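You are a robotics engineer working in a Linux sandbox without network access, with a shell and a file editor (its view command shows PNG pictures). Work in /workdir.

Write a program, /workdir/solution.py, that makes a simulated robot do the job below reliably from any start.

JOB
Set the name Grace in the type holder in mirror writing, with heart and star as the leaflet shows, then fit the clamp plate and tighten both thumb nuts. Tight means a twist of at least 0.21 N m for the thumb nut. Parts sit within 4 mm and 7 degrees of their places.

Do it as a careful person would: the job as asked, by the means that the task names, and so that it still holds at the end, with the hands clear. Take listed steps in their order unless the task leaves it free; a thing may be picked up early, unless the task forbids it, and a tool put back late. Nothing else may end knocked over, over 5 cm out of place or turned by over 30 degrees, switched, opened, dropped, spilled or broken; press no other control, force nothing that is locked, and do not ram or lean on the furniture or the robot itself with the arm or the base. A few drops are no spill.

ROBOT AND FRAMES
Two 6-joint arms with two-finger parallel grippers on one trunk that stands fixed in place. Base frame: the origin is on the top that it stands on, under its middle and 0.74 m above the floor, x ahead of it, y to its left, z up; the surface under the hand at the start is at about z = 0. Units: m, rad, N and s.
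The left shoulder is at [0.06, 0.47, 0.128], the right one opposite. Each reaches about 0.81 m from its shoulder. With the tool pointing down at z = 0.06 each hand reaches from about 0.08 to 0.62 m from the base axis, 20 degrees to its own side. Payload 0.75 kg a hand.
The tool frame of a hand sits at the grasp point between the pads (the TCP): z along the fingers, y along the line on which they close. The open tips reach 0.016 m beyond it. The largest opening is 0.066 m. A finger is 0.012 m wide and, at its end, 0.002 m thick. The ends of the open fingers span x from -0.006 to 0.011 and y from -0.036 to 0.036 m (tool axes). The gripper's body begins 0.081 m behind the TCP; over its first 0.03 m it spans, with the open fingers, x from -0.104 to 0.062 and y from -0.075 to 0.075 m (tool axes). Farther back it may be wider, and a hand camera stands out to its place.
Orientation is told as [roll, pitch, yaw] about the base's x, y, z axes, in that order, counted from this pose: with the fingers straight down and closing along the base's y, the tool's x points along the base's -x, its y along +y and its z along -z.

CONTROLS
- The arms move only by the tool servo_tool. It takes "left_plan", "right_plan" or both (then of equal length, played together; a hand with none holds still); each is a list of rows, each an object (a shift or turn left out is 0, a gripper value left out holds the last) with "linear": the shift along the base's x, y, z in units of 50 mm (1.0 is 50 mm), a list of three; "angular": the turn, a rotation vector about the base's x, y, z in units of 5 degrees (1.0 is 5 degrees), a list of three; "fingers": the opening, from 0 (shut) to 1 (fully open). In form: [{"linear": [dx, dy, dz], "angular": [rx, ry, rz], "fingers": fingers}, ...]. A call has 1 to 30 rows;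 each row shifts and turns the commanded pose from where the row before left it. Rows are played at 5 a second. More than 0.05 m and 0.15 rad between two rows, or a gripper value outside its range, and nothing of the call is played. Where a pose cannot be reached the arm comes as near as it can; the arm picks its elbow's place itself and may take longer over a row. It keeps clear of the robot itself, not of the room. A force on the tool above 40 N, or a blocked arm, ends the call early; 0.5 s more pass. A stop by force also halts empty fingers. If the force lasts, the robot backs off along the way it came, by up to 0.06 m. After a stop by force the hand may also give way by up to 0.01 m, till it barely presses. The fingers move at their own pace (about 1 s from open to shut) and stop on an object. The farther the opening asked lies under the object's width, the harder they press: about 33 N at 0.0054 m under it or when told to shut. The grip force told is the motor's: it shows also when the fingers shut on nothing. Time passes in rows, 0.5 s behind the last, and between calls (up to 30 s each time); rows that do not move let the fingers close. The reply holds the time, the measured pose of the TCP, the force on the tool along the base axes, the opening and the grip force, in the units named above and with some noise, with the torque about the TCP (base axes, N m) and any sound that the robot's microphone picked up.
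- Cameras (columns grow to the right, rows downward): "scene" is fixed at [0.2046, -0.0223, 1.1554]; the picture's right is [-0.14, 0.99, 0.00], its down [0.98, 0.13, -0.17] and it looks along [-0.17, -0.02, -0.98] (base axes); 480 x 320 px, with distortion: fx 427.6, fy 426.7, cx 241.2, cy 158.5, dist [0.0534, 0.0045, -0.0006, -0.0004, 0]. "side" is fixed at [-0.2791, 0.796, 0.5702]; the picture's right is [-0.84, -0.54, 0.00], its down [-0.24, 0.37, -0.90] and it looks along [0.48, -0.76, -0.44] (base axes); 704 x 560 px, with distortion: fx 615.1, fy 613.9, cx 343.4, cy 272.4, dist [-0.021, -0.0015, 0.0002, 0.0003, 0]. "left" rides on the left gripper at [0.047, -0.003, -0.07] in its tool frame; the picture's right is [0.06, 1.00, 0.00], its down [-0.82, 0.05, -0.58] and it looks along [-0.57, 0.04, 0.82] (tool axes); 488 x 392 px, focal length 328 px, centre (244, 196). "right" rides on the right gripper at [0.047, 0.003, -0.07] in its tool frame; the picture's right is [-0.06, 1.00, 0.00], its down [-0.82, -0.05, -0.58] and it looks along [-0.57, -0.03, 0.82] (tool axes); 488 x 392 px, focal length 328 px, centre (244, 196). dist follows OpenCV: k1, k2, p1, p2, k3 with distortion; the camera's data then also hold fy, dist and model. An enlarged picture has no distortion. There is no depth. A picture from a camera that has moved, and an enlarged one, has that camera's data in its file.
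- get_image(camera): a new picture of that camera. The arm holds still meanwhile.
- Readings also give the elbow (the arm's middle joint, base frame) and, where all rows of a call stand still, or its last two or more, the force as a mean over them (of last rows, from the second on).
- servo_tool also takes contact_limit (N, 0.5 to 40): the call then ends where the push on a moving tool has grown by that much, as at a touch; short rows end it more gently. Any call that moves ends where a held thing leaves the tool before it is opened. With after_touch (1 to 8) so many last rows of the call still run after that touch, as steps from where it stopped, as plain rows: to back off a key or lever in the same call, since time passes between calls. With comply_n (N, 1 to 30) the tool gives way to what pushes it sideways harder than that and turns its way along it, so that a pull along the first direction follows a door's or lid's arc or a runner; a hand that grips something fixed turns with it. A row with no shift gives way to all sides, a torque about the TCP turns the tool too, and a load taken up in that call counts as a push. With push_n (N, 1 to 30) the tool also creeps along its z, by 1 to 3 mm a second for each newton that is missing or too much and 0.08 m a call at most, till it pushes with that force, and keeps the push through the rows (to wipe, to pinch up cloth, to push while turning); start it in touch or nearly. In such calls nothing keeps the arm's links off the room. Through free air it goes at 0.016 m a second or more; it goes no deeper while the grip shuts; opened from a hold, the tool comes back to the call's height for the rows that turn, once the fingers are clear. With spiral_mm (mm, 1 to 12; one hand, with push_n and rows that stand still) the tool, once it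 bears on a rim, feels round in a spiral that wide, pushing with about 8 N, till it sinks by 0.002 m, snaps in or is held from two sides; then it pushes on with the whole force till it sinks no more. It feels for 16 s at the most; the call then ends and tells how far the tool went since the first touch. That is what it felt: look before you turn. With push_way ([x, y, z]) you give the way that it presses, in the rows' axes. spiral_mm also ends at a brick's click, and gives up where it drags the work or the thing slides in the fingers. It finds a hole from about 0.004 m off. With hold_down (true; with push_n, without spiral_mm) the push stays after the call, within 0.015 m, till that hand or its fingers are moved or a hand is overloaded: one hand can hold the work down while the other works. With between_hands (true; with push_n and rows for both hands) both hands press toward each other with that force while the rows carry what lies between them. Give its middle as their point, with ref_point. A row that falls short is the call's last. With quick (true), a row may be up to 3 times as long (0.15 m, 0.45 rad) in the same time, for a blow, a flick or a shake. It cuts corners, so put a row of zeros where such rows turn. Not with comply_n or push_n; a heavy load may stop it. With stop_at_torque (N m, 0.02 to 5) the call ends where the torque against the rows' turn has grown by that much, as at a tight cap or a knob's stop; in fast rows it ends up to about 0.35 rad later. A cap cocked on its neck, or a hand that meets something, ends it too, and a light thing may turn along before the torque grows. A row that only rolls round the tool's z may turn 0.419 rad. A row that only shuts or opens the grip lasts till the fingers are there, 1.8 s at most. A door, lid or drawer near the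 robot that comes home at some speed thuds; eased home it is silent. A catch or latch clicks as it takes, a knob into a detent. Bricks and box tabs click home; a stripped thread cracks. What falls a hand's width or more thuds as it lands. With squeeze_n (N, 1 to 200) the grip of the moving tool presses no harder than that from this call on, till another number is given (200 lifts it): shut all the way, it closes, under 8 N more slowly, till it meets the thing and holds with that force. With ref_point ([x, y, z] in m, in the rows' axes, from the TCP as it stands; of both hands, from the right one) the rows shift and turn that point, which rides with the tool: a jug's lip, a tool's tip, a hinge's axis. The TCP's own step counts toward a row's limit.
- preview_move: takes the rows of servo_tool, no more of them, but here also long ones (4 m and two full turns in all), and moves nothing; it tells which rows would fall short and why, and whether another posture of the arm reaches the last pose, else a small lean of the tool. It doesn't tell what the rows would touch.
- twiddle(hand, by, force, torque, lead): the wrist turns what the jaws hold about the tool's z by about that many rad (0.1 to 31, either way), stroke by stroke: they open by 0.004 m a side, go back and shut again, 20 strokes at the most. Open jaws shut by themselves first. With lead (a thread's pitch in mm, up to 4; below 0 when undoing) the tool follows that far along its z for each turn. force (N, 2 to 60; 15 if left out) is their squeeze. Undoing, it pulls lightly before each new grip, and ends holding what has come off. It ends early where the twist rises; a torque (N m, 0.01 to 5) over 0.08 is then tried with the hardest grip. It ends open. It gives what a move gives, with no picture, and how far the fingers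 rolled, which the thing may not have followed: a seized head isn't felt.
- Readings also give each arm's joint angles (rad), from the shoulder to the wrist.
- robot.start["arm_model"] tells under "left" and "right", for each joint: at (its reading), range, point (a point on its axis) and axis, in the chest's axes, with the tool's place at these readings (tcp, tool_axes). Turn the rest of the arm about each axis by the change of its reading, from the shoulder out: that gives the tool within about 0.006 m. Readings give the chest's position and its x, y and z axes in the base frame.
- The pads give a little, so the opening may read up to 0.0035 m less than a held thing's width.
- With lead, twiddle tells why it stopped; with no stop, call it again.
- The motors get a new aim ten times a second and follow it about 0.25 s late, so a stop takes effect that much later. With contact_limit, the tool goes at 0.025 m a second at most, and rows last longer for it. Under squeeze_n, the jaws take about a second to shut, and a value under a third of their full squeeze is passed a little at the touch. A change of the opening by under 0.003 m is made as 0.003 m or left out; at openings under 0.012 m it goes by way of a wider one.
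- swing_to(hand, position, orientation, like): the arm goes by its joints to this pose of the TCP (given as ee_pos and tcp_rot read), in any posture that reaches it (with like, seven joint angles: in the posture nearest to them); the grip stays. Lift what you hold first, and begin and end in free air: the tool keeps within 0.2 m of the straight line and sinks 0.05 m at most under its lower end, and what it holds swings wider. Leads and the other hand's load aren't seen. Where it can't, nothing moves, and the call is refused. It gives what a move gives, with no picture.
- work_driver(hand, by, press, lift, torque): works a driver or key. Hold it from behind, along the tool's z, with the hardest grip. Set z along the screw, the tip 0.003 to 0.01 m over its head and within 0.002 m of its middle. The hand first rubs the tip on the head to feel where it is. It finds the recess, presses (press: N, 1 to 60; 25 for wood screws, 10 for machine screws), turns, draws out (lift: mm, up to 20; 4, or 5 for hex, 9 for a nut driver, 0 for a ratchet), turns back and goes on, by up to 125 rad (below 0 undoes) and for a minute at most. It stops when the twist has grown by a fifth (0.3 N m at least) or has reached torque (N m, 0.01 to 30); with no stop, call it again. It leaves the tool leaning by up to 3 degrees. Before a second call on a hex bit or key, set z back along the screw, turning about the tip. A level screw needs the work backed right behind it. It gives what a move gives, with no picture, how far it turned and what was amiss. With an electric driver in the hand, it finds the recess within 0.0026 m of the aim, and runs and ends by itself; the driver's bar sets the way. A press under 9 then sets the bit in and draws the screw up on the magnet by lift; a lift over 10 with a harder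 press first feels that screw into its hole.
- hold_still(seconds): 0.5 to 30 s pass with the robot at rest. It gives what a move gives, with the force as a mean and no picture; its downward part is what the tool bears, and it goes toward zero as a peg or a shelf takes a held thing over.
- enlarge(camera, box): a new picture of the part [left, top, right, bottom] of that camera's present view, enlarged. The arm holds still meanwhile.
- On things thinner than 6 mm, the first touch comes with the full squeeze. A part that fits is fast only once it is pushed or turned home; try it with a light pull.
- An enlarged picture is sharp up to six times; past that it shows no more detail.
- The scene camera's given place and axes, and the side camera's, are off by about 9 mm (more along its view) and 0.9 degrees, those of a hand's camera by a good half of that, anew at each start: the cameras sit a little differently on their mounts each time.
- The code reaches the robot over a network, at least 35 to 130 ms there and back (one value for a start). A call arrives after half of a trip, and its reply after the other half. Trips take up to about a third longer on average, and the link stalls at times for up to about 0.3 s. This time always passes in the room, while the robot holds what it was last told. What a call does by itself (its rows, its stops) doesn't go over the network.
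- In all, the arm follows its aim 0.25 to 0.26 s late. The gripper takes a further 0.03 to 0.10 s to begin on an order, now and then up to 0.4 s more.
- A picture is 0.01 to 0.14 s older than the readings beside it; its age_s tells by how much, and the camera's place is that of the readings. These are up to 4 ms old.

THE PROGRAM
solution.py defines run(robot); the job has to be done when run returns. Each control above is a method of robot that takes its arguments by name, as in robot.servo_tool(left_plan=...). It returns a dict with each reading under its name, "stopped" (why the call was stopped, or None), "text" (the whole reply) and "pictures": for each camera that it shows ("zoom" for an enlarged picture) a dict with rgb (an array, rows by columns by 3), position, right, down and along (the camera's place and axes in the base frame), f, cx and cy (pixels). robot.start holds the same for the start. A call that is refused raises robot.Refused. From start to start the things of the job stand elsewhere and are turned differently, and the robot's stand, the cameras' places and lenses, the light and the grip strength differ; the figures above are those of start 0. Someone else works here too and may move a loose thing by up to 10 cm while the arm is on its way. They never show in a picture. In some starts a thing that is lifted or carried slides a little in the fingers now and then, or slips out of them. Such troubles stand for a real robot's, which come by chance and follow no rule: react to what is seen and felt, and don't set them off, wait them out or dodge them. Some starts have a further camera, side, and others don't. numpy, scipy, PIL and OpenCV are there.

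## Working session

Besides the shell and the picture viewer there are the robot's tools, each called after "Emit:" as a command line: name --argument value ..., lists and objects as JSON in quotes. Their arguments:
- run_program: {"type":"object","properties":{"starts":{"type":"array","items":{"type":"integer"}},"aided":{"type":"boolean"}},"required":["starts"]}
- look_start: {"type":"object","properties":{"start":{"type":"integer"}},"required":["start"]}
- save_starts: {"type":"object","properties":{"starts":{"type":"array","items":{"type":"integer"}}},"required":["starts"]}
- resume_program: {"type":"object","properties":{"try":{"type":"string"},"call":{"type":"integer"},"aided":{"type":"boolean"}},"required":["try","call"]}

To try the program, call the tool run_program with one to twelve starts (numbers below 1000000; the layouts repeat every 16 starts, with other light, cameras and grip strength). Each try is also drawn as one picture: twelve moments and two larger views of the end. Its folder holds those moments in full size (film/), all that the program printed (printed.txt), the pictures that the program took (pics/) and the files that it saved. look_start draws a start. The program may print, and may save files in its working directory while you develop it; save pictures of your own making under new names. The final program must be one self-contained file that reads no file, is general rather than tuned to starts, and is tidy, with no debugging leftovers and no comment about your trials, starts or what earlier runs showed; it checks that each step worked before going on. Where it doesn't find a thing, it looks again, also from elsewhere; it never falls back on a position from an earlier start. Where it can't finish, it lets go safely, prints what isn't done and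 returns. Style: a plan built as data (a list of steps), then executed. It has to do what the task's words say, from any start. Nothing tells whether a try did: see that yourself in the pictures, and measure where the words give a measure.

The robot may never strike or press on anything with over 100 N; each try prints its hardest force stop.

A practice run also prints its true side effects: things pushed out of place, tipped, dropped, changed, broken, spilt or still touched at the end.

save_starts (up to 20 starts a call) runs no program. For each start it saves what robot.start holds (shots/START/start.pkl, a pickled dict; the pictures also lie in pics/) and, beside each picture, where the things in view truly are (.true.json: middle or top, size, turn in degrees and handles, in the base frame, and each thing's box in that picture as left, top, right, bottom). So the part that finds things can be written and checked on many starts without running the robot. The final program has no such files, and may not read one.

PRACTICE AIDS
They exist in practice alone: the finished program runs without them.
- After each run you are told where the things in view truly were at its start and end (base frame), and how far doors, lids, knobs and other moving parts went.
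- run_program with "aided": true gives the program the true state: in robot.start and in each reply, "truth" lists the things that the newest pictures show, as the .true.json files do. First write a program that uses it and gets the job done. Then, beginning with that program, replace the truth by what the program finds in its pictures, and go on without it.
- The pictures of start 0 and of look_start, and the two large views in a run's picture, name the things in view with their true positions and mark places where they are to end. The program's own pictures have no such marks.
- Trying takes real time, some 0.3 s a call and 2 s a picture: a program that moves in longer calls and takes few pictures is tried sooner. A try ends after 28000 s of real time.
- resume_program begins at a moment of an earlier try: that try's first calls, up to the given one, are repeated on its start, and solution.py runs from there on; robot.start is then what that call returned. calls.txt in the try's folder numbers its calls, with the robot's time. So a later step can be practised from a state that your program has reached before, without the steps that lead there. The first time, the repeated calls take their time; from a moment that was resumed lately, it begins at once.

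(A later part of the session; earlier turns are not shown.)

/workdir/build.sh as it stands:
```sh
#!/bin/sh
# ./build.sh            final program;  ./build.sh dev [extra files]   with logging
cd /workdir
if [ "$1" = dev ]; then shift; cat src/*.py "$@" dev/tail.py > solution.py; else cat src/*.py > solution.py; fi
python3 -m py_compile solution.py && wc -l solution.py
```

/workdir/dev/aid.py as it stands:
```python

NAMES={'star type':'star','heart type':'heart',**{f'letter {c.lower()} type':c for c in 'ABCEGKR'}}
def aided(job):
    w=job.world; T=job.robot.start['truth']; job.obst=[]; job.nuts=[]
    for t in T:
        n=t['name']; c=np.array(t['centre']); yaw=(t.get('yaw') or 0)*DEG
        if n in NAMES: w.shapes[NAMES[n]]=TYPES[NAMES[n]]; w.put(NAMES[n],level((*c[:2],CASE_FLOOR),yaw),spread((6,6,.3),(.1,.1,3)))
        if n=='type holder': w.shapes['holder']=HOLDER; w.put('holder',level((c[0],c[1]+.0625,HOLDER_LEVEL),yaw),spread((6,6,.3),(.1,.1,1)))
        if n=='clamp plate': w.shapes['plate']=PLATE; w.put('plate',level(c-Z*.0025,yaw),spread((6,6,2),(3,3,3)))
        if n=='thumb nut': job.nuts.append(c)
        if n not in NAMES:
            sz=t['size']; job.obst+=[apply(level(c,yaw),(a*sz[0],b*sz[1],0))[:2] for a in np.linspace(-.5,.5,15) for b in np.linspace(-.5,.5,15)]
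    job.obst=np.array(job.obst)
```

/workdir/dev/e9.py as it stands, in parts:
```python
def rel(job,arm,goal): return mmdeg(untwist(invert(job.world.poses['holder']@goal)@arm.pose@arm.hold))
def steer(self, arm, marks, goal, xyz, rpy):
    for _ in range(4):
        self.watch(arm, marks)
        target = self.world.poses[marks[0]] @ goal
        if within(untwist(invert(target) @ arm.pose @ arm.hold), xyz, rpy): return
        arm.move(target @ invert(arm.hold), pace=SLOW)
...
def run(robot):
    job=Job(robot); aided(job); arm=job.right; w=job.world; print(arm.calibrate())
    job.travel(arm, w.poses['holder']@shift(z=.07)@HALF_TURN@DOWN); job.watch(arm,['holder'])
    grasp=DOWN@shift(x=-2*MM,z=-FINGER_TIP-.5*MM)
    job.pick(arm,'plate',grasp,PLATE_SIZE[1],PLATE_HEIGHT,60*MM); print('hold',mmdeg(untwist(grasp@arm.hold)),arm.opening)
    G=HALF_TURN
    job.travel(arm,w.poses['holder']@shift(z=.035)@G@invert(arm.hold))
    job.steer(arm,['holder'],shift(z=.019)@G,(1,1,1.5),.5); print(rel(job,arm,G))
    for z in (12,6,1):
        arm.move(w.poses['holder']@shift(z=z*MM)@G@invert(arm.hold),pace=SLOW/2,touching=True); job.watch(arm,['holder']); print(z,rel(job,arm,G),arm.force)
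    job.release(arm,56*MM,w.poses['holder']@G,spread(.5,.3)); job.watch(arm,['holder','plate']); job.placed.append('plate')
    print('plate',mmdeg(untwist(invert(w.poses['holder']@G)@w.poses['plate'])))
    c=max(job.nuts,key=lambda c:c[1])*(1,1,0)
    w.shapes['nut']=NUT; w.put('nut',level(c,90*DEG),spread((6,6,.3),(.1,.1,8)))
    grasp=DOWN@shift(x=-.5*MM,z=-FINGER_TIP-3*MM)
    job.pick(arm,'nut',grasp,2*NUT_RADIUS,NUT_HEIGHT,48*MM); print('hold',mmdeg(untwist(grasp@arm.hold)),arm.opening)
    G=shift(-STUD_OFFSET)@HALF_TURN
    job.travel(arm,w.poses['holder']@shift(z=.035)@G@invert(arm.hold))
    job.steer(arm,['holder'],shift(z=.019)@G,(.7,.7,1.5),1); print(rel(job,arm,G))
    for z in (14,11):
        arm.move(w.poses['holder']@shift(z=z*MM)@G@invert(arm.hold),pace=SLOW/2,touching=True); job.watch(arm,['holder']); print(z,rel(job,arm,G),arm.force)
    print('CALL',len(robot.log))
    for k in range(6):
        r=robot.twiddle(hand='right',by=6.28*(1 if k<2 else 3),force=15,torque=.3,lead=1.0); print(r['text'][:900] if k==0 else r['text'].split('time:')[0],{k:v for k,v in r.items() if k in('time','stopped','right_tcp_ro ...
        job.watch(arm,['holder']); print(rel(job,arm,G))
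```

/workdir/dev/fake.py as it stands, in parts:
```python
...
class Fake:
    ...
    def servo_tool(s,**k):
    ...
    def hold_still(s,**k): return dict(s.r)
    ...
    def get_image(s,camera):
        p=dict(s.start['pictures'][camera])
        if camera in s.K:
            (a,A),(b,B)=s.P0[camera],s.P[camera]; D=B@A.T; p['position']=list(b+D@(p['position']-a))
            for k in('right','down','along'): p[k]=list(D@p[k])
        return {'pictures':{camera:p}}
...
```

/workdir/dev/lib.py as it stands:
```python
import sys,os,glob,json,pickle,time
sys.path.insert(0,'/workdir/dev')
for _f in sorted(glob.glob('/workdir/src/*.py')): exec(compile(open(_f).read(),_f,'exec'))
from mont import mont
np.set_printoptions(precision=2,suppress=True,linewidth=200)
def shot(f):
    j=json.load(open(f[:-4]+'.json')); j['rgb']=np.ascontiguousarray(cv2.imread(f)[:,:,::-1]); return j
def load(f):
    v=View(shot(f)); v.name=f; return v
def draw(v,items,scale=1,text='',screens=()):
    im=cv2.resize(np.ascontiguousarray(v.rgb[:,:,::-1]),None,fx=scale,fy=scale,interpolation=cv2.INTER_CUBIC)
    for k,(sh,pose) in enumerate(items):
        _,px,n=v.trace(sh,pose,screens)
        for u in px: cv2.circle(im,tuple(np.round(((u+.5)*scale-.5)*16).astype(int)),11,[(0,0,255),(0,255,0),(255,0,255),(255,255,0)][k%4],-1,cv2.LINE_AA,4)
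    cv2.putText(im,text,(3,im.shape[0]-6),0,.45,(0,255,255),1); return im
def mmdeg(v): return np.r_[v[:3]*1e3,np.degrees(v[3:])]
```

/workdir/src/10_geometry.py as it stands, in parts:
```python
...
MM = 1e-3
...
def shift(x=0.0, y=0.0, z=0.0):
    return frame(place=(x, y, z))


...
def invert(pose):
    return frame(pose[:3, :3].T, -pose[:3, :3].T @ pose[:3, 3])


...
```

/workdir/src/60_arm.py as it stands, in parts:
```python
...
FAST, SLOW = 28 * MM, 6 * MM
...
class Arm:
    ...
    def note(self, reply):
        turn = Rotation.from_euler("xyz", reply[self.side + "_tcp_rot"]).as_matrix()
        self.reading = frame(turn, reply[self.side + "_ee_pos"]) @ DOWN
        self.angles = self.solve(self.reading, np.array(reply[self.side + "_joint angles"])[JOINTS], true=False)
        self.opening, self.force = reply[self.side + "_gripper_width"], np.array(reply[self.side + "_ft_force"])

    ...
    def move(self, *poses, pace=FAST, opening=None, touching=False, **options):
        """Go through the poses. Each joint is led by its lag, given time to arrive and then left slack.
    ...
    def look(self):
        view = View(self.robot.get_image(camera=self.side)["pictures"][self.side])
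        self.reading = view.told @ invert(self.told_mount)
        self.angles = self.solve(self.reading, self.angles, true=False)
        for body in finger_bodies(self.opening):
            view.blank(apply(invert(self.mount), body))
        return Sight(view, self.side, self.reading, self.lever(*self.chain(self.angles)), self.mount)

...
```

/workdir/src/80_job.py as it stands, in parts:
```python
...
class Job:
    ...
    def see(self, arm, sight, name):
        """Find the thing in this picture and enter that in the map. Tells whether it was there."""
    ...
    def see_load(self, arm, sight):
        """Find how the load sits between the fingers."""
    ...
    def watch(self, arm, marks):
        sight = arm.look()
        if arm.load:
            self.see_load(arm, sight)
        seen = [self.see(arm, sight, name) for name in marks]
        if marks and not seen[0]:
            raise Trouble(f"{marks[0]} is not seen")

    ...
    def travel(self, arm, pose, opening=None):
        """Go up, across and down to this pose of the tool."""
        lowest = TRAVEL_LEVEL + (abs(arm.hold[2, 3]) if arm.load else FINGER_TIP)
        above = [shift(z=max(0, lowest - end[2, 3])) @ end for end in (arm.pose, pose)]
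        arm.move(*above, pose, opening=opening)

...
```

Emit:
run_program --starts '[14]' --aided true

```text
start 14: the program ran to its end; ended at 47 s after 46 calls; force stops 0; side effects: ty nut0 is still touched; picture: runs/016_start14/film.png
truly, at the start (base frame, m): star type middle [0.179, 0.005, 0.017], turned -88.0 degrees; letter e type middle [0.226, 0.118, 0.017], turned -91.0 degrees; letter c type middle [0.283, 0.01, 0.017], turned -88.0 degrees; letter a type middle [0.278, 0.12, 0.017], turned -91.0 degrees; letter r type middle [0.174, 0.115, 0.017], turned -91.0 degrees; letter g type middle [0.228, 0.063, 0.017], turned -85.0 degrees; heart type middle [0.176, 0.06, 0.017], turned -85.0 degrees; clamp plate middle [0.427, -0.072, 0.003], turned 95.0 degrees; thumb nut middle [0.122, -0.114, 0.008], turned -29.0 degrees; thumb nut middle [0.132, -0.359, 0.008], turned 171.0 degrees; type holder middle [0.3, -0.263, 0.024], turned -90.0 degrees; letter b type middle [0.28, 0.065, 0.017], turned -85.0 degrees; type case middle [0.228, 0.063, 0.004], turned -88.0 degrees; letter k type middle [0.231, 0.008, 0.017], turned -88.0 degrees; plate rest middle [0.41, -0.37, 0.007], turned -90.0 degrees; leaflet middle [0.627, -0.191, 0.133], turned -86.0 degrees
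truly, at the end (base frame, m): star type middle [0.179, 0.005, 0.017], turned -88.0 degrees; letter e type middle [0.226, 0.118, 0.017], turned -91.0 degrees; letter c type middle [0.283, 0.01, 0.017], turned -88.0 degrees; letter a type middle [0.278, 0.12, 0.017], turned -91.0 degrees; letter r type middle [0.174, 0.115, 0.017], turned -91.0 degrees; letter g type middle [0.228, 0.063, 0.017], turned -85.0 degrees; heart type middle [0.176, 0.06, 0.017], turned -85.0 degrees; clamp plate middle [0.3, -0.199, 0.029], turned 90.0 degrees; thumb nut middle [0.302, -0.1, 0.051], turned -10.0 degrees; thumb nut middle [0.132, -0.359, 0.008], turned 171.0 degrees; type holder middle [0.3, -0.262, 0.024], turned -90.0 degrees; letter k type middle [0.231, 0.008, 0.017], turned -88.0 degrees; letter b type middle [0.28, 0.065, 0.017], turned -85.0 degrees; type case middle [0.228, 0.063, 0.004], turned -88.0 degrees; plate rest middle [0.41, -0.37, 0.007], turned -90.0 degrees; leaflet middle [0.627, -0.191, 0.133], turned -86.0 degrees
True
hold [-0.49  0.04 -0.79 -0.03 -0.31 -0.17] 0.0437
[-0.88  0.99 18.8   0.21 -0.05  0.04]
12 [-0.99  0.59 11.96 -0.51  0.05  0.16] [ 1.   1.8 -3.1]
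6 [-1.64  0.2   6.56  0.09  0.04 -0.  ] [-1.3 -1.1 -4.4]
1 [-2.06  0.64  2.99 -0.34 -0.13  0.04] [-0.3 -1.3 -3.5]
plate [-0.53  0.13  0.76 -0.05 -0.3  -0.16]
hold [ 1.03  0.08  0.87  0.12  0.19 -0.54] 0.0262
Traceback (most recent call last):
  File "solution.py", line 903, in run
    try: _run(LOG)
         ~~~~^^^^^
  File "solution.py", line 865, in run
    job.steer(arm,['holder'],shift(z=.019)@G,(.7,.7,1.5),1); print(rel(job,arm,G))
    ~~~~~~~~~^^^^^^^^^^^^^^^^^^^^^^^^^^^^^^^^^^^^^^^^^^^^^^
  File "solution.py", line 842, in steer
    self.watch(arm, marks)
    ~~~~~~~~~~^^^^^^^^^^^^
  File "solution.py", line 717, in watch
    raise Trouble(f"{marks[0]} is not seen")
<run_path>.Trouble: holder is not seen

calls 47 time 47.1 cpu 2.3
```

```bash
cd /workdir && python3 dev/show.py 016 15 99 1 4
```

```text
16 PLATE 0.8 226 [-0.04  0.05  0.14  0.05  0.05 -0.01] sig [0.4 0.2 0.4 1.  1.8 1. ] 0.0
16 HOLDER 0.95 80 [-0.04 -0.   -0.02  0.    0.01 -0.02] sig [0.7 0.5 0.8 0.5 0.4 0.2] 0.0
18 PLATE 0.8 227 [-0.04  0.    0.07  0.17  0.02  0.01] sig [0.4 0.2 0.4 1.  1.8 1. ] 0.0
18 HOLDER 0.98 81 [ 0.04  0.25  0.2  -0.13 -0.01  0.01] sig [0.7 0.2 0.7 0.4 0.4 0.2] 0.0
20 PLATE 0.8 227 [-0.06  0.01 -0.02 -0.32  0.02 -0.01] sig [0.4 0.2 0.4 1.  1.8 1. ] 0.0
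20 HOLDER 0.96 44 [ 0.14  0.62  0.17 -0.19 -0.05  0.06] sig [0.7 0.3 0.7 0.4 0.4 0.2] 0.0
22 PLATE 0.81 231 [ 0.11 -0.01 -0.21  0.09  0.03 -0.02] sig [0.4 0.2 0.4 1.  1.8 1. ] 0.0
22 HOLDER 0.9 79 [-0.21 -0.03  0.54 -0.01  0.05 -0.11] sig [0.7 0.3 0.7 0.4 0.4 0.2] 0.0
24 PLATE 0.8 225 [ 0.05  0.03 -0.06 -0.27 -0.01 -0.  ] sig [0.4 0.2 0.4 1.  1.8 1. ] 0.0
24 HOLDER 0.94 153 [-0.81  0.46 -0.34 -0.09 -0.05 -0.01] sig [0.6 0.2 0.5 0.4 0.3 0.2] 0.0
27 HOLDER 0.68 234 [ 0.07 -0.55 -0.81 -0.15 -0.09  0.01] sig [0.5 0.5 0.5 0.4 0.3 0.2] 0.0
27 PLATE 0.89 262 [ 0.2  -0.65  0.99 -0.11 -0.43 -0.17] sig [3.1 3.2 0.7 0.5 0.4 0.9] 0.1
29 NUT 0.97 112 [ -0.75   1.04   1.29  -0.04   0.04 -18.22] sig [6.2 6.2 1.  0.4 0.4 8. ] 0.1
31 NUT 0.9 104 [-0.4   0.01  0.49  0.07 -0.02 -0.15] sig [1.1 1.  0.7 0.4 0.5 0.9] 0.0
33 NUT 0.93 108 [-0.1  -0.17  0.08  0.01 -0.02 -0.02] sig [0.2 0.2 0.3 0.4 0.4 0.5] 0.0
35 NUT 0.93 108 [-0.11  0.06  0.28 -0.03  0.02 -0.02] sig [0.4 0.4 0.4 0.4 0.4 0.4] 0.0
37 NUT 0.92 107 [-0.02  0.02  0.02 -0.    0.03 -0.03] sig [0.2 0.2 0.2 0.3 0.3 0.4] 0.0
39 NUT 0.95 110 [-0.08  0.08 -0.19 -0.01  0.04 -0.01] sig [0.2 0.2 0.2 0.3 0.3 0.3] 0.0
42 NUT 1.0 74 [ 0.04  0.08 -0.24  0.03  0.21 -0.53] sig [0.4 0.2 0.4 1.  1.8 1. ] 0.0
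44 NUT 0.91 67 [ 0.04  0.04 -0.03  0.12 -0.05 -0.06] sig [0.4 0.2 0.4 1.  1.8 1. ] 0.0
44 HOLDER 0.84 41 [-0.2   0.01 -3.01 -0.13 -0.05 -0.03] sig [1.2 1.5 1.2 0.4 0.4 0.4] 0.1
46 NUT 0.8 59 [ 0.02  0.01 -0.    0.06 -0.07 -0.07] sig [0.4 0.2 0.4 1.  1.8 1. ] 0.0
46 HOLDER 0.95 37 [ 0.21  0.37 -1.39 -0.09 -0.16 -0.07] sig [1.1 0.5 0.7 0.4 0.4 0.3] 0.0
```

View /workdir/tmp/a.png

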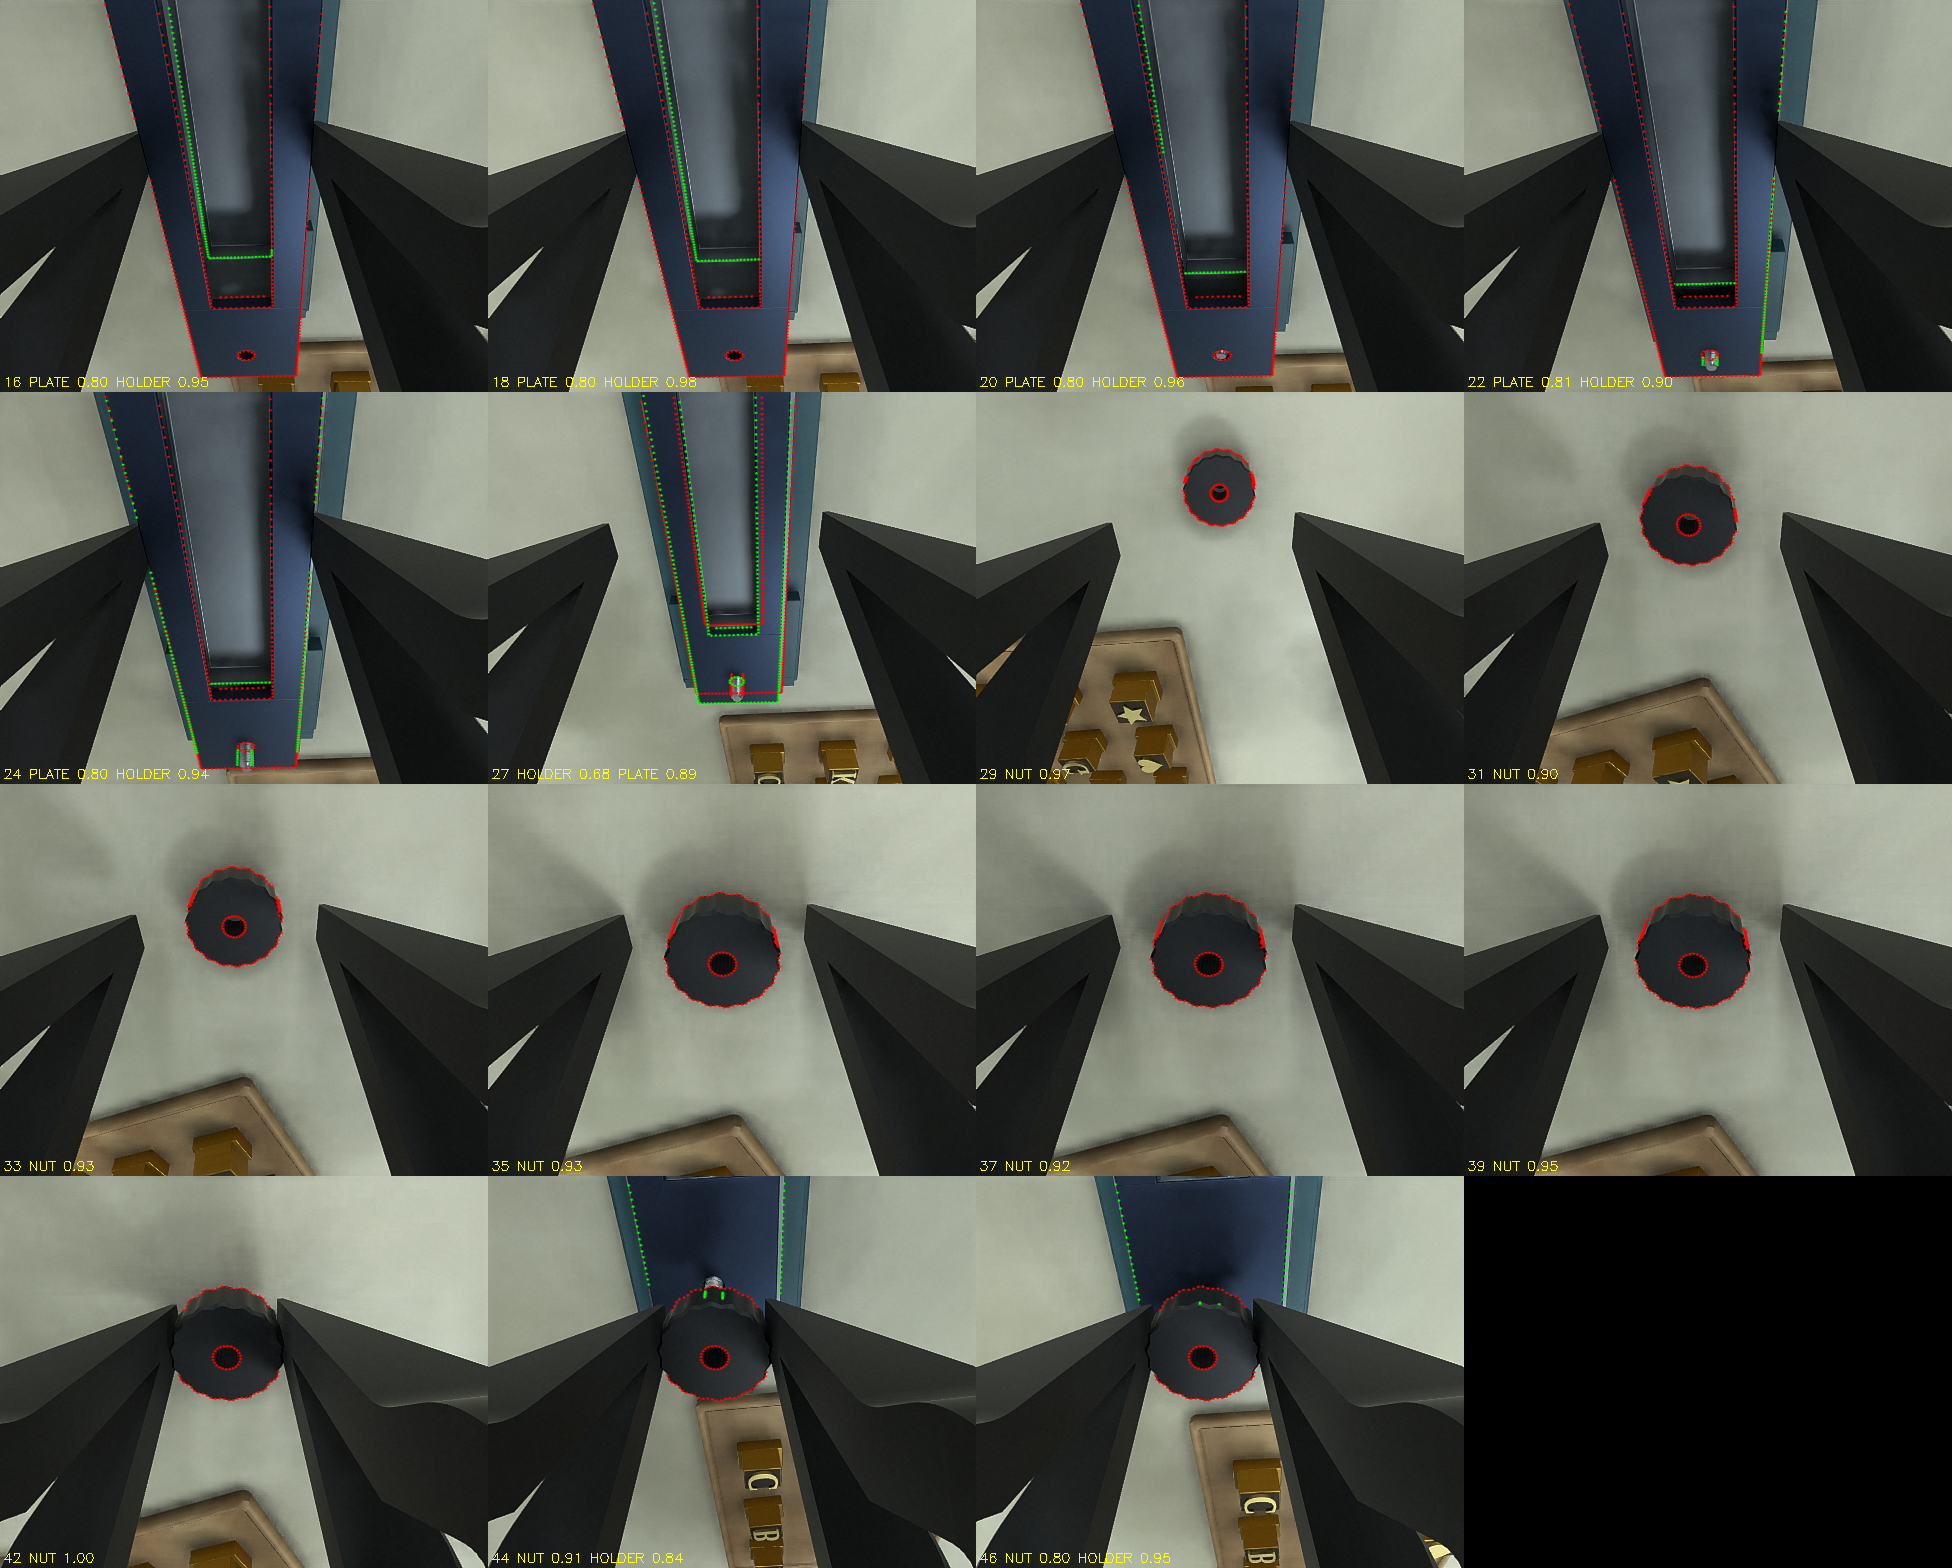

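```bash
cd /workdir && python3 - <<'E'
p='dev/e9.py'; s=open(p).read()
s=s.replace("self.watch(arm, marks)\n        target = self.world.poses[marks[0]] @ goal","look(self,arm,marks)\n        target = self.world.poses['holder' if 'plate' in self.placed and arm.load else marks[0]] @ goal")
s=s.replace("def steer(","def look(job,arm,marks):\n    s=arm.look()\n    if arm.load: job.see_load(arm,s)\n    return [job.see(arm,s,m) for m in marks]\ndef steer(")
a=s.index("    job.travel(arm,w.poses['holder']@shift(z=.035)@G@invert(arm.hold))\n    job.steer(arm,['holder'],shift(z=.019)@G,(.7")
s=s[:a]+'''    job.travel(arm,w.poses['holder']@shift(x=.045,z=.04)@G@invert(arm.hold)); print(look(job,arm,['plate']))
    job.steer(arm,['plate'],shift(z=.019)@G,(.7,.7,1.5),1); print(rel(job,arm,G))
    for z in (14,11):
        arm.move(w.poses['holder']@shift(z=z*MM)@G@invert(arm.hold),pace=SLOW/2,touching=True); look(job,arm,['plate']); print(z,rel(job,arm,G),arm.force)
    print('CALL',len(robot.log))
    for k in range(6):
        r=robot.twiddle(hand='right',by=6.28*(1 if k<2 else 3),force=15,torque=.3,lead=1.0); print(r['text'][:900] if k==0 else r['text'].split('time:')[0],{k:v for k,v in r.items() if k in('time','stopped','right_tcp_rot','right_ft_torque','right_ft_force','right_gripper_width')}); arm.note(r); arm.command=arm.reading
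        look(job,arm,['plate']); print(rel(job,arm,G))
'''
open(p,'w').write(s)
E
./build.sh dev dev/aid.py dev/e9.py; cat runs/014_start14/pics/007_zoom.json runs/014_start14/pics/006_right.json
```

```text
910 solution.py
{"position": [0.1182, -0.1613, 0.1282], "right": [-0.9981, 0.0597, 0.0121], "down": [0.0556, 0.8122, 0.5807], "along": [0.0248, 0.5803, -0.814], "f": 1001.5, "cx": 271.4, "cy": 461.3, "age_s": 0.019}{"position": [0.1182, -0.1613, 0.1282], "right": [-0.9981, 0.0597, 0.0121], "down": [0.0556, 0.8122, 0.5807], "along": [0.0248, 0.5803, -0.814], "f": 328.4, "cx": 244.0, "cy": 196.0, "age_s": 0.036}
```

Emit:
run_program --starts '[14]' --aided true

```text
start 14: the program ran to its end; ended at 79 s after 56 calls; force stops 0; side effects: none; picture: runs/017_start14/film.png
truly, at the start (base frame, m): star type middle [0.179, 0.005, 0.017], turned -88.0 degrees; letter e type middle [0.226, 0.118, 0.017], turned -91.0 degrees; letter c type middle [0.283, 0.01, 0.017], turned -88.0 degrees; letter a type middle [0.278, 0.12, 0.017], turned -91.0 degrees; letter r type middle [0.174, 0.115, 0.017], turned -91.0 degrees; letter g type middle [0.228, 0.063, 0.017], turned -85.0 degrees; heart type middle [0.176, 0.06, 0.017], turned -85.0 degrees; clamp plate middle [0.427, -0.072, 0.003], turned 95.0 degrees; thumb nut middle [0.122, -0.114, 0.008], turned -29.0 degrees; thumb nut middle [0.132, -0.359, 0.008], turned 171.0 degrees; type holder middle [0.3, -0.263, 0.024], turned -90.0 degrees; letter b type middle [0.28, 0.065, 0.017], turned -85.0 degrees; type case middle [0.228, 0.063, 0.004], turned -88.0 degrees; letter k type middle [0.231, 0.008, 0.017], turned -88.0 degrees; plate rest middle [0.41, -0.37, 0.007], turned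 -90.0 degrees; leaflet middle [0.627, -0.191, 0.133], turned -86.0 degrees
truly, at the end (base frame, m): star type middle [0.179, 0.005, 0.017], turned -88.0 degrees; letter e type middle [0.226, 0.118, 0.017], turned -91.0 degrees; letter c type middle [0.283, 0.01, 0.017], turned -88.0 degrees; letter a type middle [0.278, 0.12, 0.017], turned -91.0 degrees; letter r type middle [0.174, 0.115, 0.017], turned -91.0 degrees; letter g type middle [0.228, 0.063, 0.017], turned -85.0 degrees; heart type middle [0.176, 0.06, 0.017], turned -85.0 degrees; clamp plate middle [0.363, -0.196, 0.003], turned 90.0 degrees; thumb nut middle [0.509, -0.138, 0.014], turned 5.0 degrees; thumb nut middle [0.132, -0.359, 0.008], turned 171.0 degrees; type holder middle [0.3, -0.262, 0.024], turned -90.0 degrees; letter k type middle [0.231, 0.008, 0.017], turned -88.0 degrees; letter b type middle [0.28, 0.065, 0.017], turned -85.0 degrees; type case middle [0.228, 0.063, 0.004], turned -88.0 degrees; plate rest middle [0.418, -0.371, 0.007], turned -95.0 degrees; leaflet middle [0.627, -0.191, 0.133], turned -86.0 degrees
True
hold [ 0.09  0.07 -0.44  0.14 -0.07  0.22] 0.0437
[-0.75  0.77 18.66  0.14  0.08 -0.29]
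12 [ 0.66 -1.38 16.72 -0.14 -0.24 -0.07] [-0.4 -0.2  3.3]
6 [ 1.25 -1.81 15.93 -1.38 -0.66  0.07] [-2.6 -1.2 10. ]
1 [ 1.3  -1.34 17.04 -1.38  0.13 -0.24] [-4.9 -4.7 14.5]
plate [-0.15  0.07  0.    0.01  0.01  0.  ]
hold [ 0.91 -0.04 -0.83  0.02  0.02  0.8 ] 0.0262
[False]
[ 0.35 -0.23 18.18  0.05  0.05  0.1 ]
14 [ 0.28 -0.08 16.12 -0.02 -0.02  0.24] [0.2 0.3 0.6]
11 [ 0.8  -0.32 16.11 -0.24  0.66  0.43] [-0.8  1.   7.8]
CALL 55
time: 78.8
left_ee_pos: [0.3401, 0.1011, 0.2201]
left_tcp_rot: [0.012, 0.008, 0.0]
left_ft_force: [0.5, 0.7, -0.7]
left_mean force: [-0.28, 0.06, -0.03]
left_ft_torque: [-0.01, -0.01, 0.0]
left_gripper_width: 0.0659
left_gripper_force: 0.1
left_joint angles: [0.922, 0.387, 0.0, 1.061, 0.0, 1.709, 0.92]
left_elbow: [0.1619, 0.3361, 0.3831]
right_ee_pos: [0.2984, -0.1049, 0.0651]
right_tcp_rot: [0.054, 0.017, 0.187]
right_ft_force: [-2.2, -1.3, 0.0]
right_mean force: [-1.76, -2.34, -0.24]
right_ft_torque: [0.09, -0.04, -0.02]
right_gripper_width: 0.0
right_gripper_force: 23.4
right_joint angles: [0.969, 0.347, 0.0, 1.655, 0.058, 1.114, 0.757]
right_elbow: [0.1499, -0.34, 0.39]
chest position: [-0.0, 0.0, 0.128]
chest axes: [[1.0, 0.0, 0.0], [0.0, 1.0, 0.0], [0.0, 0.0, 1.0]]
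fingers rolled: 3.316
strokes: 2
stopped: the grip shut on nothing {'stopped': 'the grip shut on nothing', 'time': 78.8, 'right_tcp_rot': [0.054, 0.017, 0.187], 'right_ft_force': [-2.2, -1.3, 0.0], 'right_ft_torque': [0.09, -0.04, -0.02], 'right_gripper_width': 0.0}
Traceback (most recent call last):
  File "solution.py", line 907, in run
    try: _run(LOG)
         ~~~~^^^^^
  File "solution.py", line 875, in run
    look(job,arm,['plate']); print(rel(job,arm,G))
    ~~~~^^^^^^^^^^^^^^^^^^^
  File "solution.py", line 842, in look
    if arm.load: job.see_load(arm,s)
                 ~~~~~~~~~~~~^^^^^^^
  File "solution.py", line 709, in see_load
    raise Trouble(f"{arm.load} is not seen in the hand")
<run_path>.Trouble: nut is not seen in the hand

calls 57 time 78.8 cpu 3.5
```

```bash
cd /workdir && python3 dev/show.py 017 15 99 1 4 | head -24; python3 - <<'E'
import pickle
L,N=pickle.load(open('/workdir/runs/017_start14/log.pkl','rb'))
for i,l in enumerate(L):
    if 14<i<30 and l[0]=='servo_tool': print(i,l[2]['time'],l[2]['right_ee_pos'],l[2]['right_tcp_rot'],l[2]['right_ft_force'],l[2]['right_ft_torque'],l[2]['right_gripper_width'],[k for k in l[2] if 'sound' in k or 'hear' in k])
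E
```

```text
16 PLATE 0.89 254 [-0.06 -0.06  0.02  0.61 -0.02  0.02] sig [0.4 0.2 0.4 1.  1.8 1. ] 0.0
16 HOLDER 0.99 194 [ 0.42  0.07 -0.37 -0.07  0.16  0.11] sig [1.4 1.2 1.2 0.6 0.5 0.4] 0.1
18 PLATE 0.84 240 [-0.09  0.01  0.15  0.27  0.03  0.02] sig [0.4 0.2 0.4 1.  1.8 1. ] 0.0
18 HOLDER 0.92 76 [ 0.03  0.26  0.32 -0.22 -0.01 -0.05] sig [0.8 0.5 0.9 0.5 0.4 0.2] 0.0
20 PLATE 0.81 231 [-0.09  0.03  0.05  0.06 -0.   -0.01] sig [0.4 0.2 0.4 1.  1.8 1. ] 0.0
20 HOLDER 1.0 83 [-0.17 -0.05  0.15  0.1   0.05 -0.02] sig [0.7 0.2 0.8 0.5 0.4 0.2] 0.0
22 PLATE 0.81 230 [-0.07 -0.    0.03  0.11  0.   -0.  ] sig [0.4 0.2 0.4 1.  1.8 1. ] 0.0
22 HOLDER 1.0 82 [-0.1  -0.1   0.15 -0.03  0.04 -0.  ] sig [0.7 0.2 0.8 0.4 0.4 0.2] 0.0
25 PLATE 0.83 236 [-0.04 -0.01  0.08  0.13  0.21 -0.05] sig [0.4 0.2 0.4 1.  1.8 1. ] 0.0
25 HOLDER 0.95 136 [-0.05 -0.08 -0.1   0.03  0.01  0.01] sig [0.7 0.3 0.8 0.4 0.4 0.2] 0.0
27 PLATE 0.76 216 [ 0.02 -0.14  1.06 -0.8   0.15 -0.05] sig [0.4 0.2 0.4 1.  1.8 1. ] 0.0
27 HOLDER 0.94 132 [-0.29  0.15 -0.26  0.03  0.05 -0.  ] sig [0.4 0.2 0.3 0.4 0.3 0.2] 0.0
29 PLATE 0.57 162 [-0.   -0.12  0.54 -0.52  0.06  0.02] sig [0.4 0.2 0.4 1.  1.8 1. ] 0.0
29 PLATE 0.82 234 [-0.54  0.55  3.19 -0.15  1.64 -0.36] sig [2.5 1.2 2.5 1.  6.  1. ] 0.2
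29 HOLDER 1.0 108 [ 0.    0.07  0.13 -0.04  0.07  0.03] sig [0.3 0.2 0.3 0.4 0.2 0.2] 0.0
32 HOLDER 0.89 293 [ 0.41 -0.34 -0.19 -0.02 -0.16 -0.03] sig [0.5 0.5 0.5 0.4 0.3 0.2] 0.0
32 PLATE 0.46 125 [-5.79  8.92  0.07  0.13  0.08  0.15] sig [3.1 3.1 0.7 0.5 0.4 0.9] 0.1
34 NUT 0.97 113 [-1.93  0.78  1.04 -0.01  0.07 20.98] sig [6.9 6.8 1.  0.4 0.4 8.1] 0.0
36 NUT 0.87 101 [ 0.01 -0.3   0.46  0.02 -0.07  0.28] sig [1.2 1.3 0.8 0.4 0.4 0.9] 0.0
38 NUT 0.88 102 [-0.06  0.07  0.08 -0.    0.02  0.06] sig [0.4 0.3 0.4 0.4 0.4 0.5] 0.0
41 NUT 0.96 72 [-0.03 -0.04 -0.08 -0.03 -0.11  0.77] sig [0.4 0.2 0.4 1.  1.8 1. ] 0.0
43 NUT 0.93 70 [-0.01  0.05  0.02  0.15  0.21  0.25] sig [0.4 0.2 0.4 1.  1.8 1. ] 0.0
43 PLATE 0.49 62 [ 8.2   8.79  0.17  0.05 -0.42 -0.14] sig [2.6 2.8 1.1 0.5 0.5 1. ] 0.1
44 NUT 0.96 72 [-0.01  0.03  0.01  0.15  0.03  0.16] sig [0.4 0.2 0.4 1.  1.8 1. ] 0.0
15 19.5 [0.2999, -0.1942, 0.087] [0.018, -0.023, 1.574] [2.1, 3.4, -3.9] [-0.12, 0.08, 0.0] 0.0437 []
17 21.6 [0.2964, -0.1981, 0.0632] [0.017, -0.025, 1.564] [0.9, 0.8, -3.5] [-0.01, 0.04, -0.06] 0.0437 []
19 22.8 [0.2975, -0.198, 0.0632] [0.014, -0.024, 1.564] [0.3, 0.4, -3.6] [0.03, 0.06, -0.05] 0.0437 []
21 24.1 [0.2971, -0.1971, 0.0619] [0.014, -0.022, 1.562] [-0.6, 0.5, -3.4] [-0.12, 0.08, 0.02] 0.0437 []
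23 25.3 [0.2973, -0.197, 0.062] [0.014, -0.022, 1.56] [0.5, 0.6, -3.1] [-0.09, 0.08, 0.03] 0.0437 []
24 26.9 [0.299, -0.1952, 0.06] [0.007, -0.031, 1.564] [-0.4, -0.2, 3.3] [-0.18, 0.03, 0.01] 0.0437 []
26 28.7 [0.2992, -0.1946, 0.0578] [-0.001, -0.04, 1.567] [-2.6, -1.2, 10.0] [-0.18, 0.07, 0.01] 0.0437 []
28 30.9 [0.2997, -0.1942, 0.0558] [0.0, -0.056, 1.567] [-4.9, -4.7, 14.5] [-0.1, 0.1, 0.04] 0.0437 []
```

View /workdir/tmp/a.png

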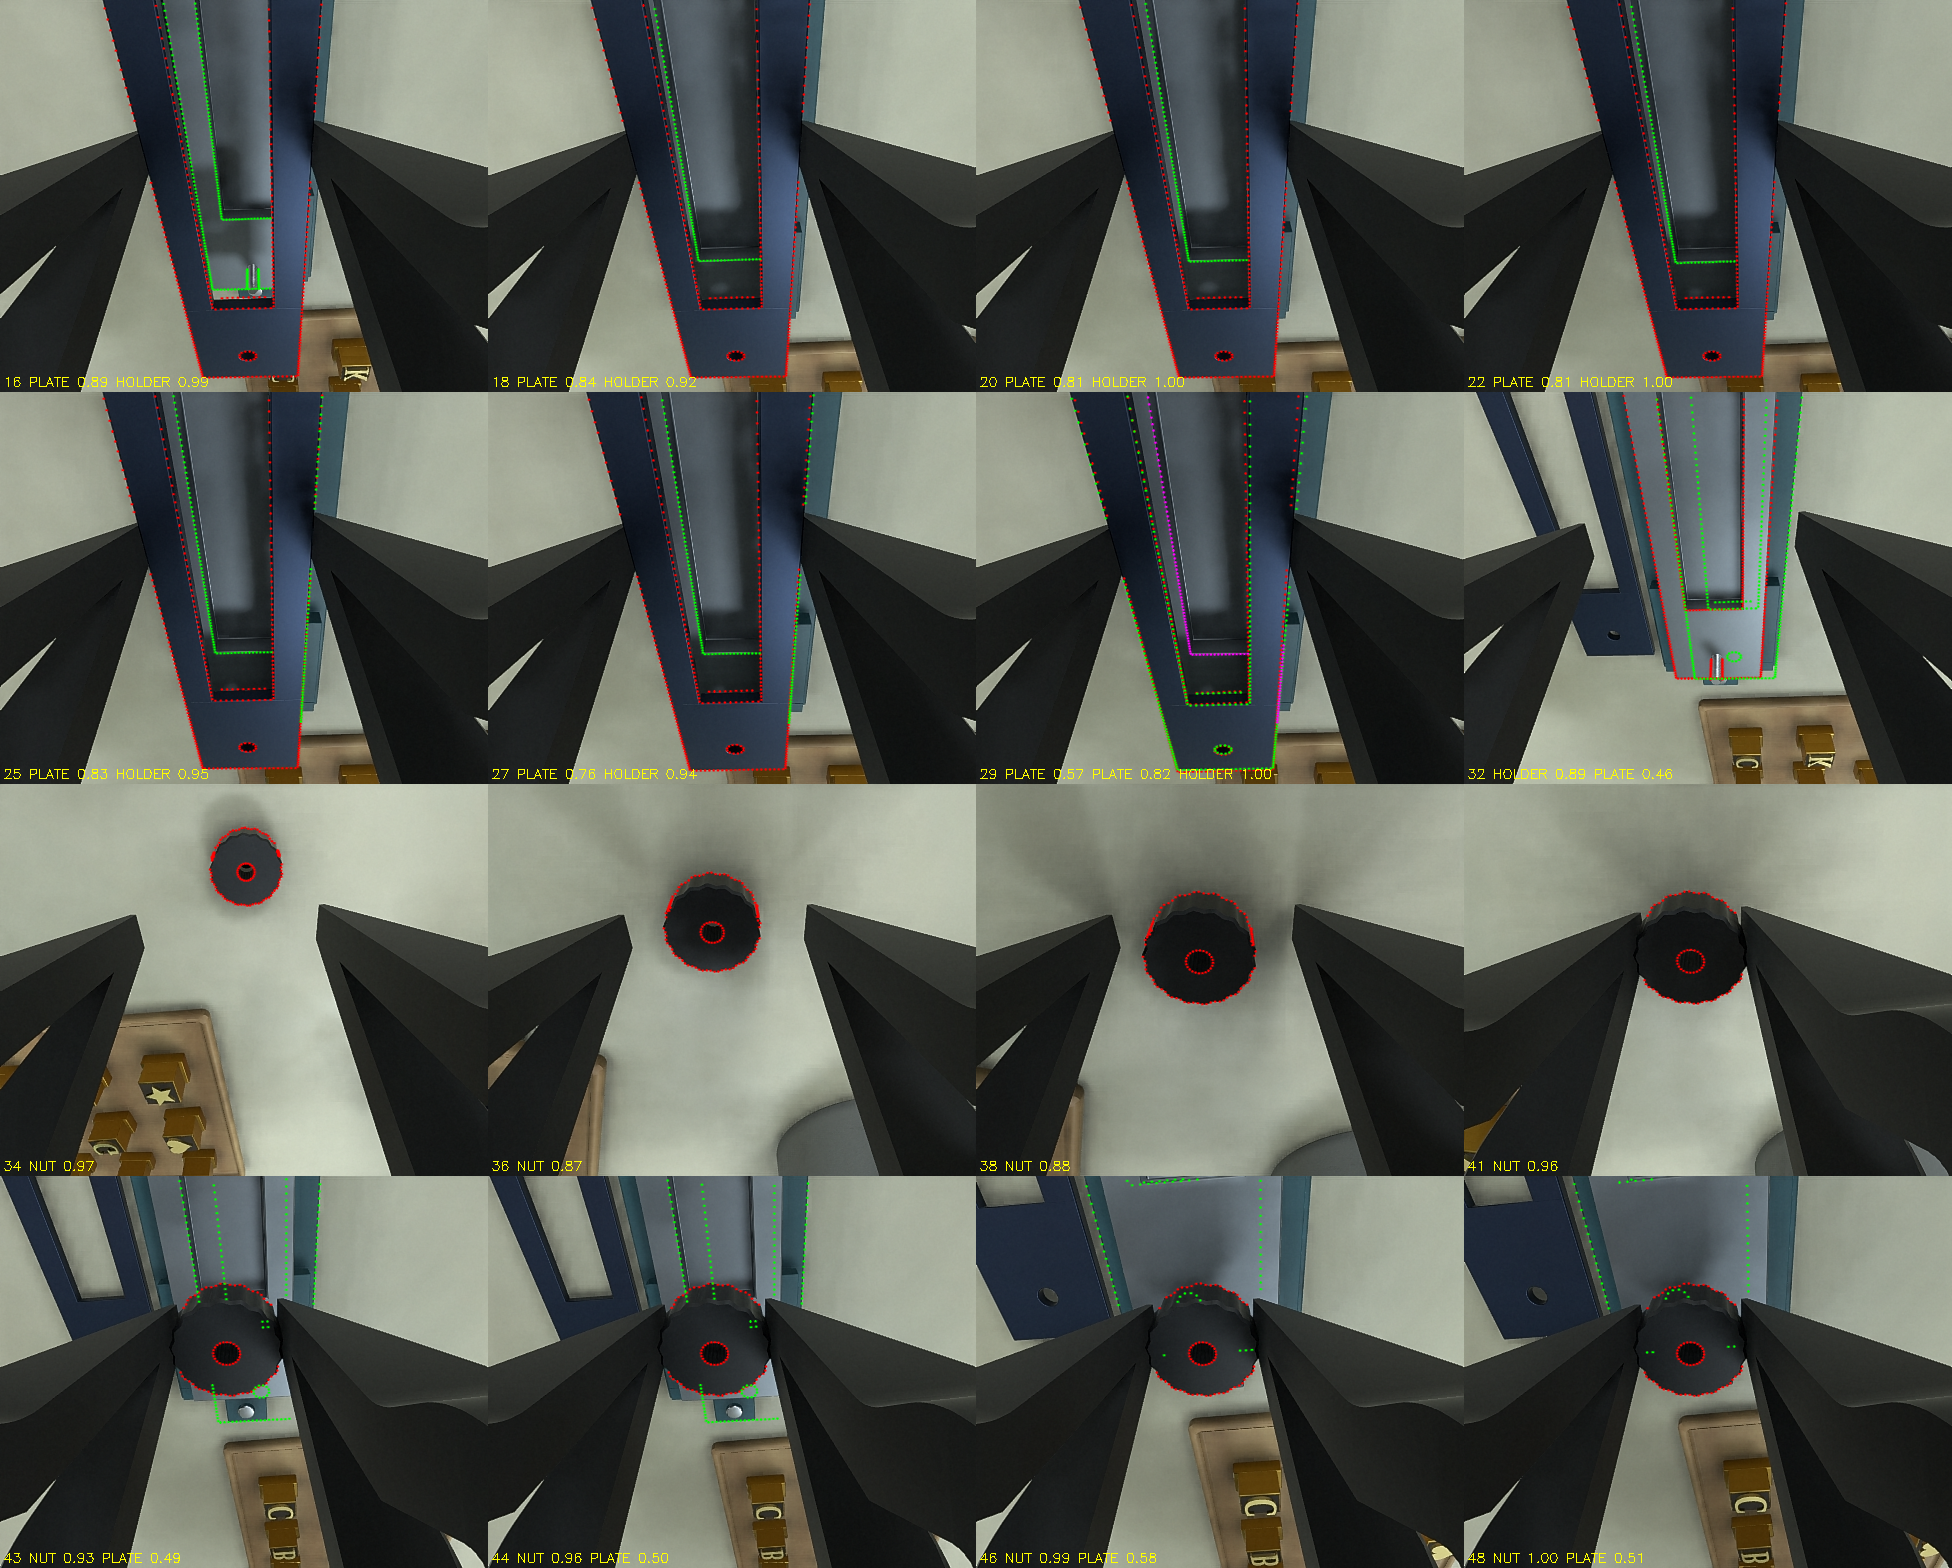

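```bash
cd /workdir
cat > solution.py <<'E'
import numpy as np
def show(t,r):
    print(t,r['time'],r['right_ee_pos'],r['right_tcp_rot'],r['right_ft_force'],r['right_ft_torque'],r['right_gripper_width'],'|',r['text'].split('chest axes')[1].split('\n',1)[-1].replace('\n','; ') if 'chest axes' in r['text'] else r['text'],'|',r['stopped'])
def nut(robot):
    r=robot.get_image(camera='right'); print('   ',[(t['centre'],t['foot_top_z'],t['yaw'],t['tilt']) for t in r['truth'] if t['name']=='thumb nut' and t['centre'][0]>.2])
def run(robot):
    show('start',robot.hold_still(seconds=.5)); nut(robot)
    show('spiral',robot.servo_tool(right_plan=[{}]*2,push_n=8,spiral_mm=4)); nut(robot)
    for i in range(2):
        show('turn',robot.servo_tool(right_plan=[{'angular':[0,0,-3]}]*4,push_n=4)); nut(robot)
    for i in range(4):
        show('twiddle',robot.twiddle(hand='right',by=6.28,force=15,torque=.3,lead=1.0)); nut(robot)
E
```

```text
(no output)
```

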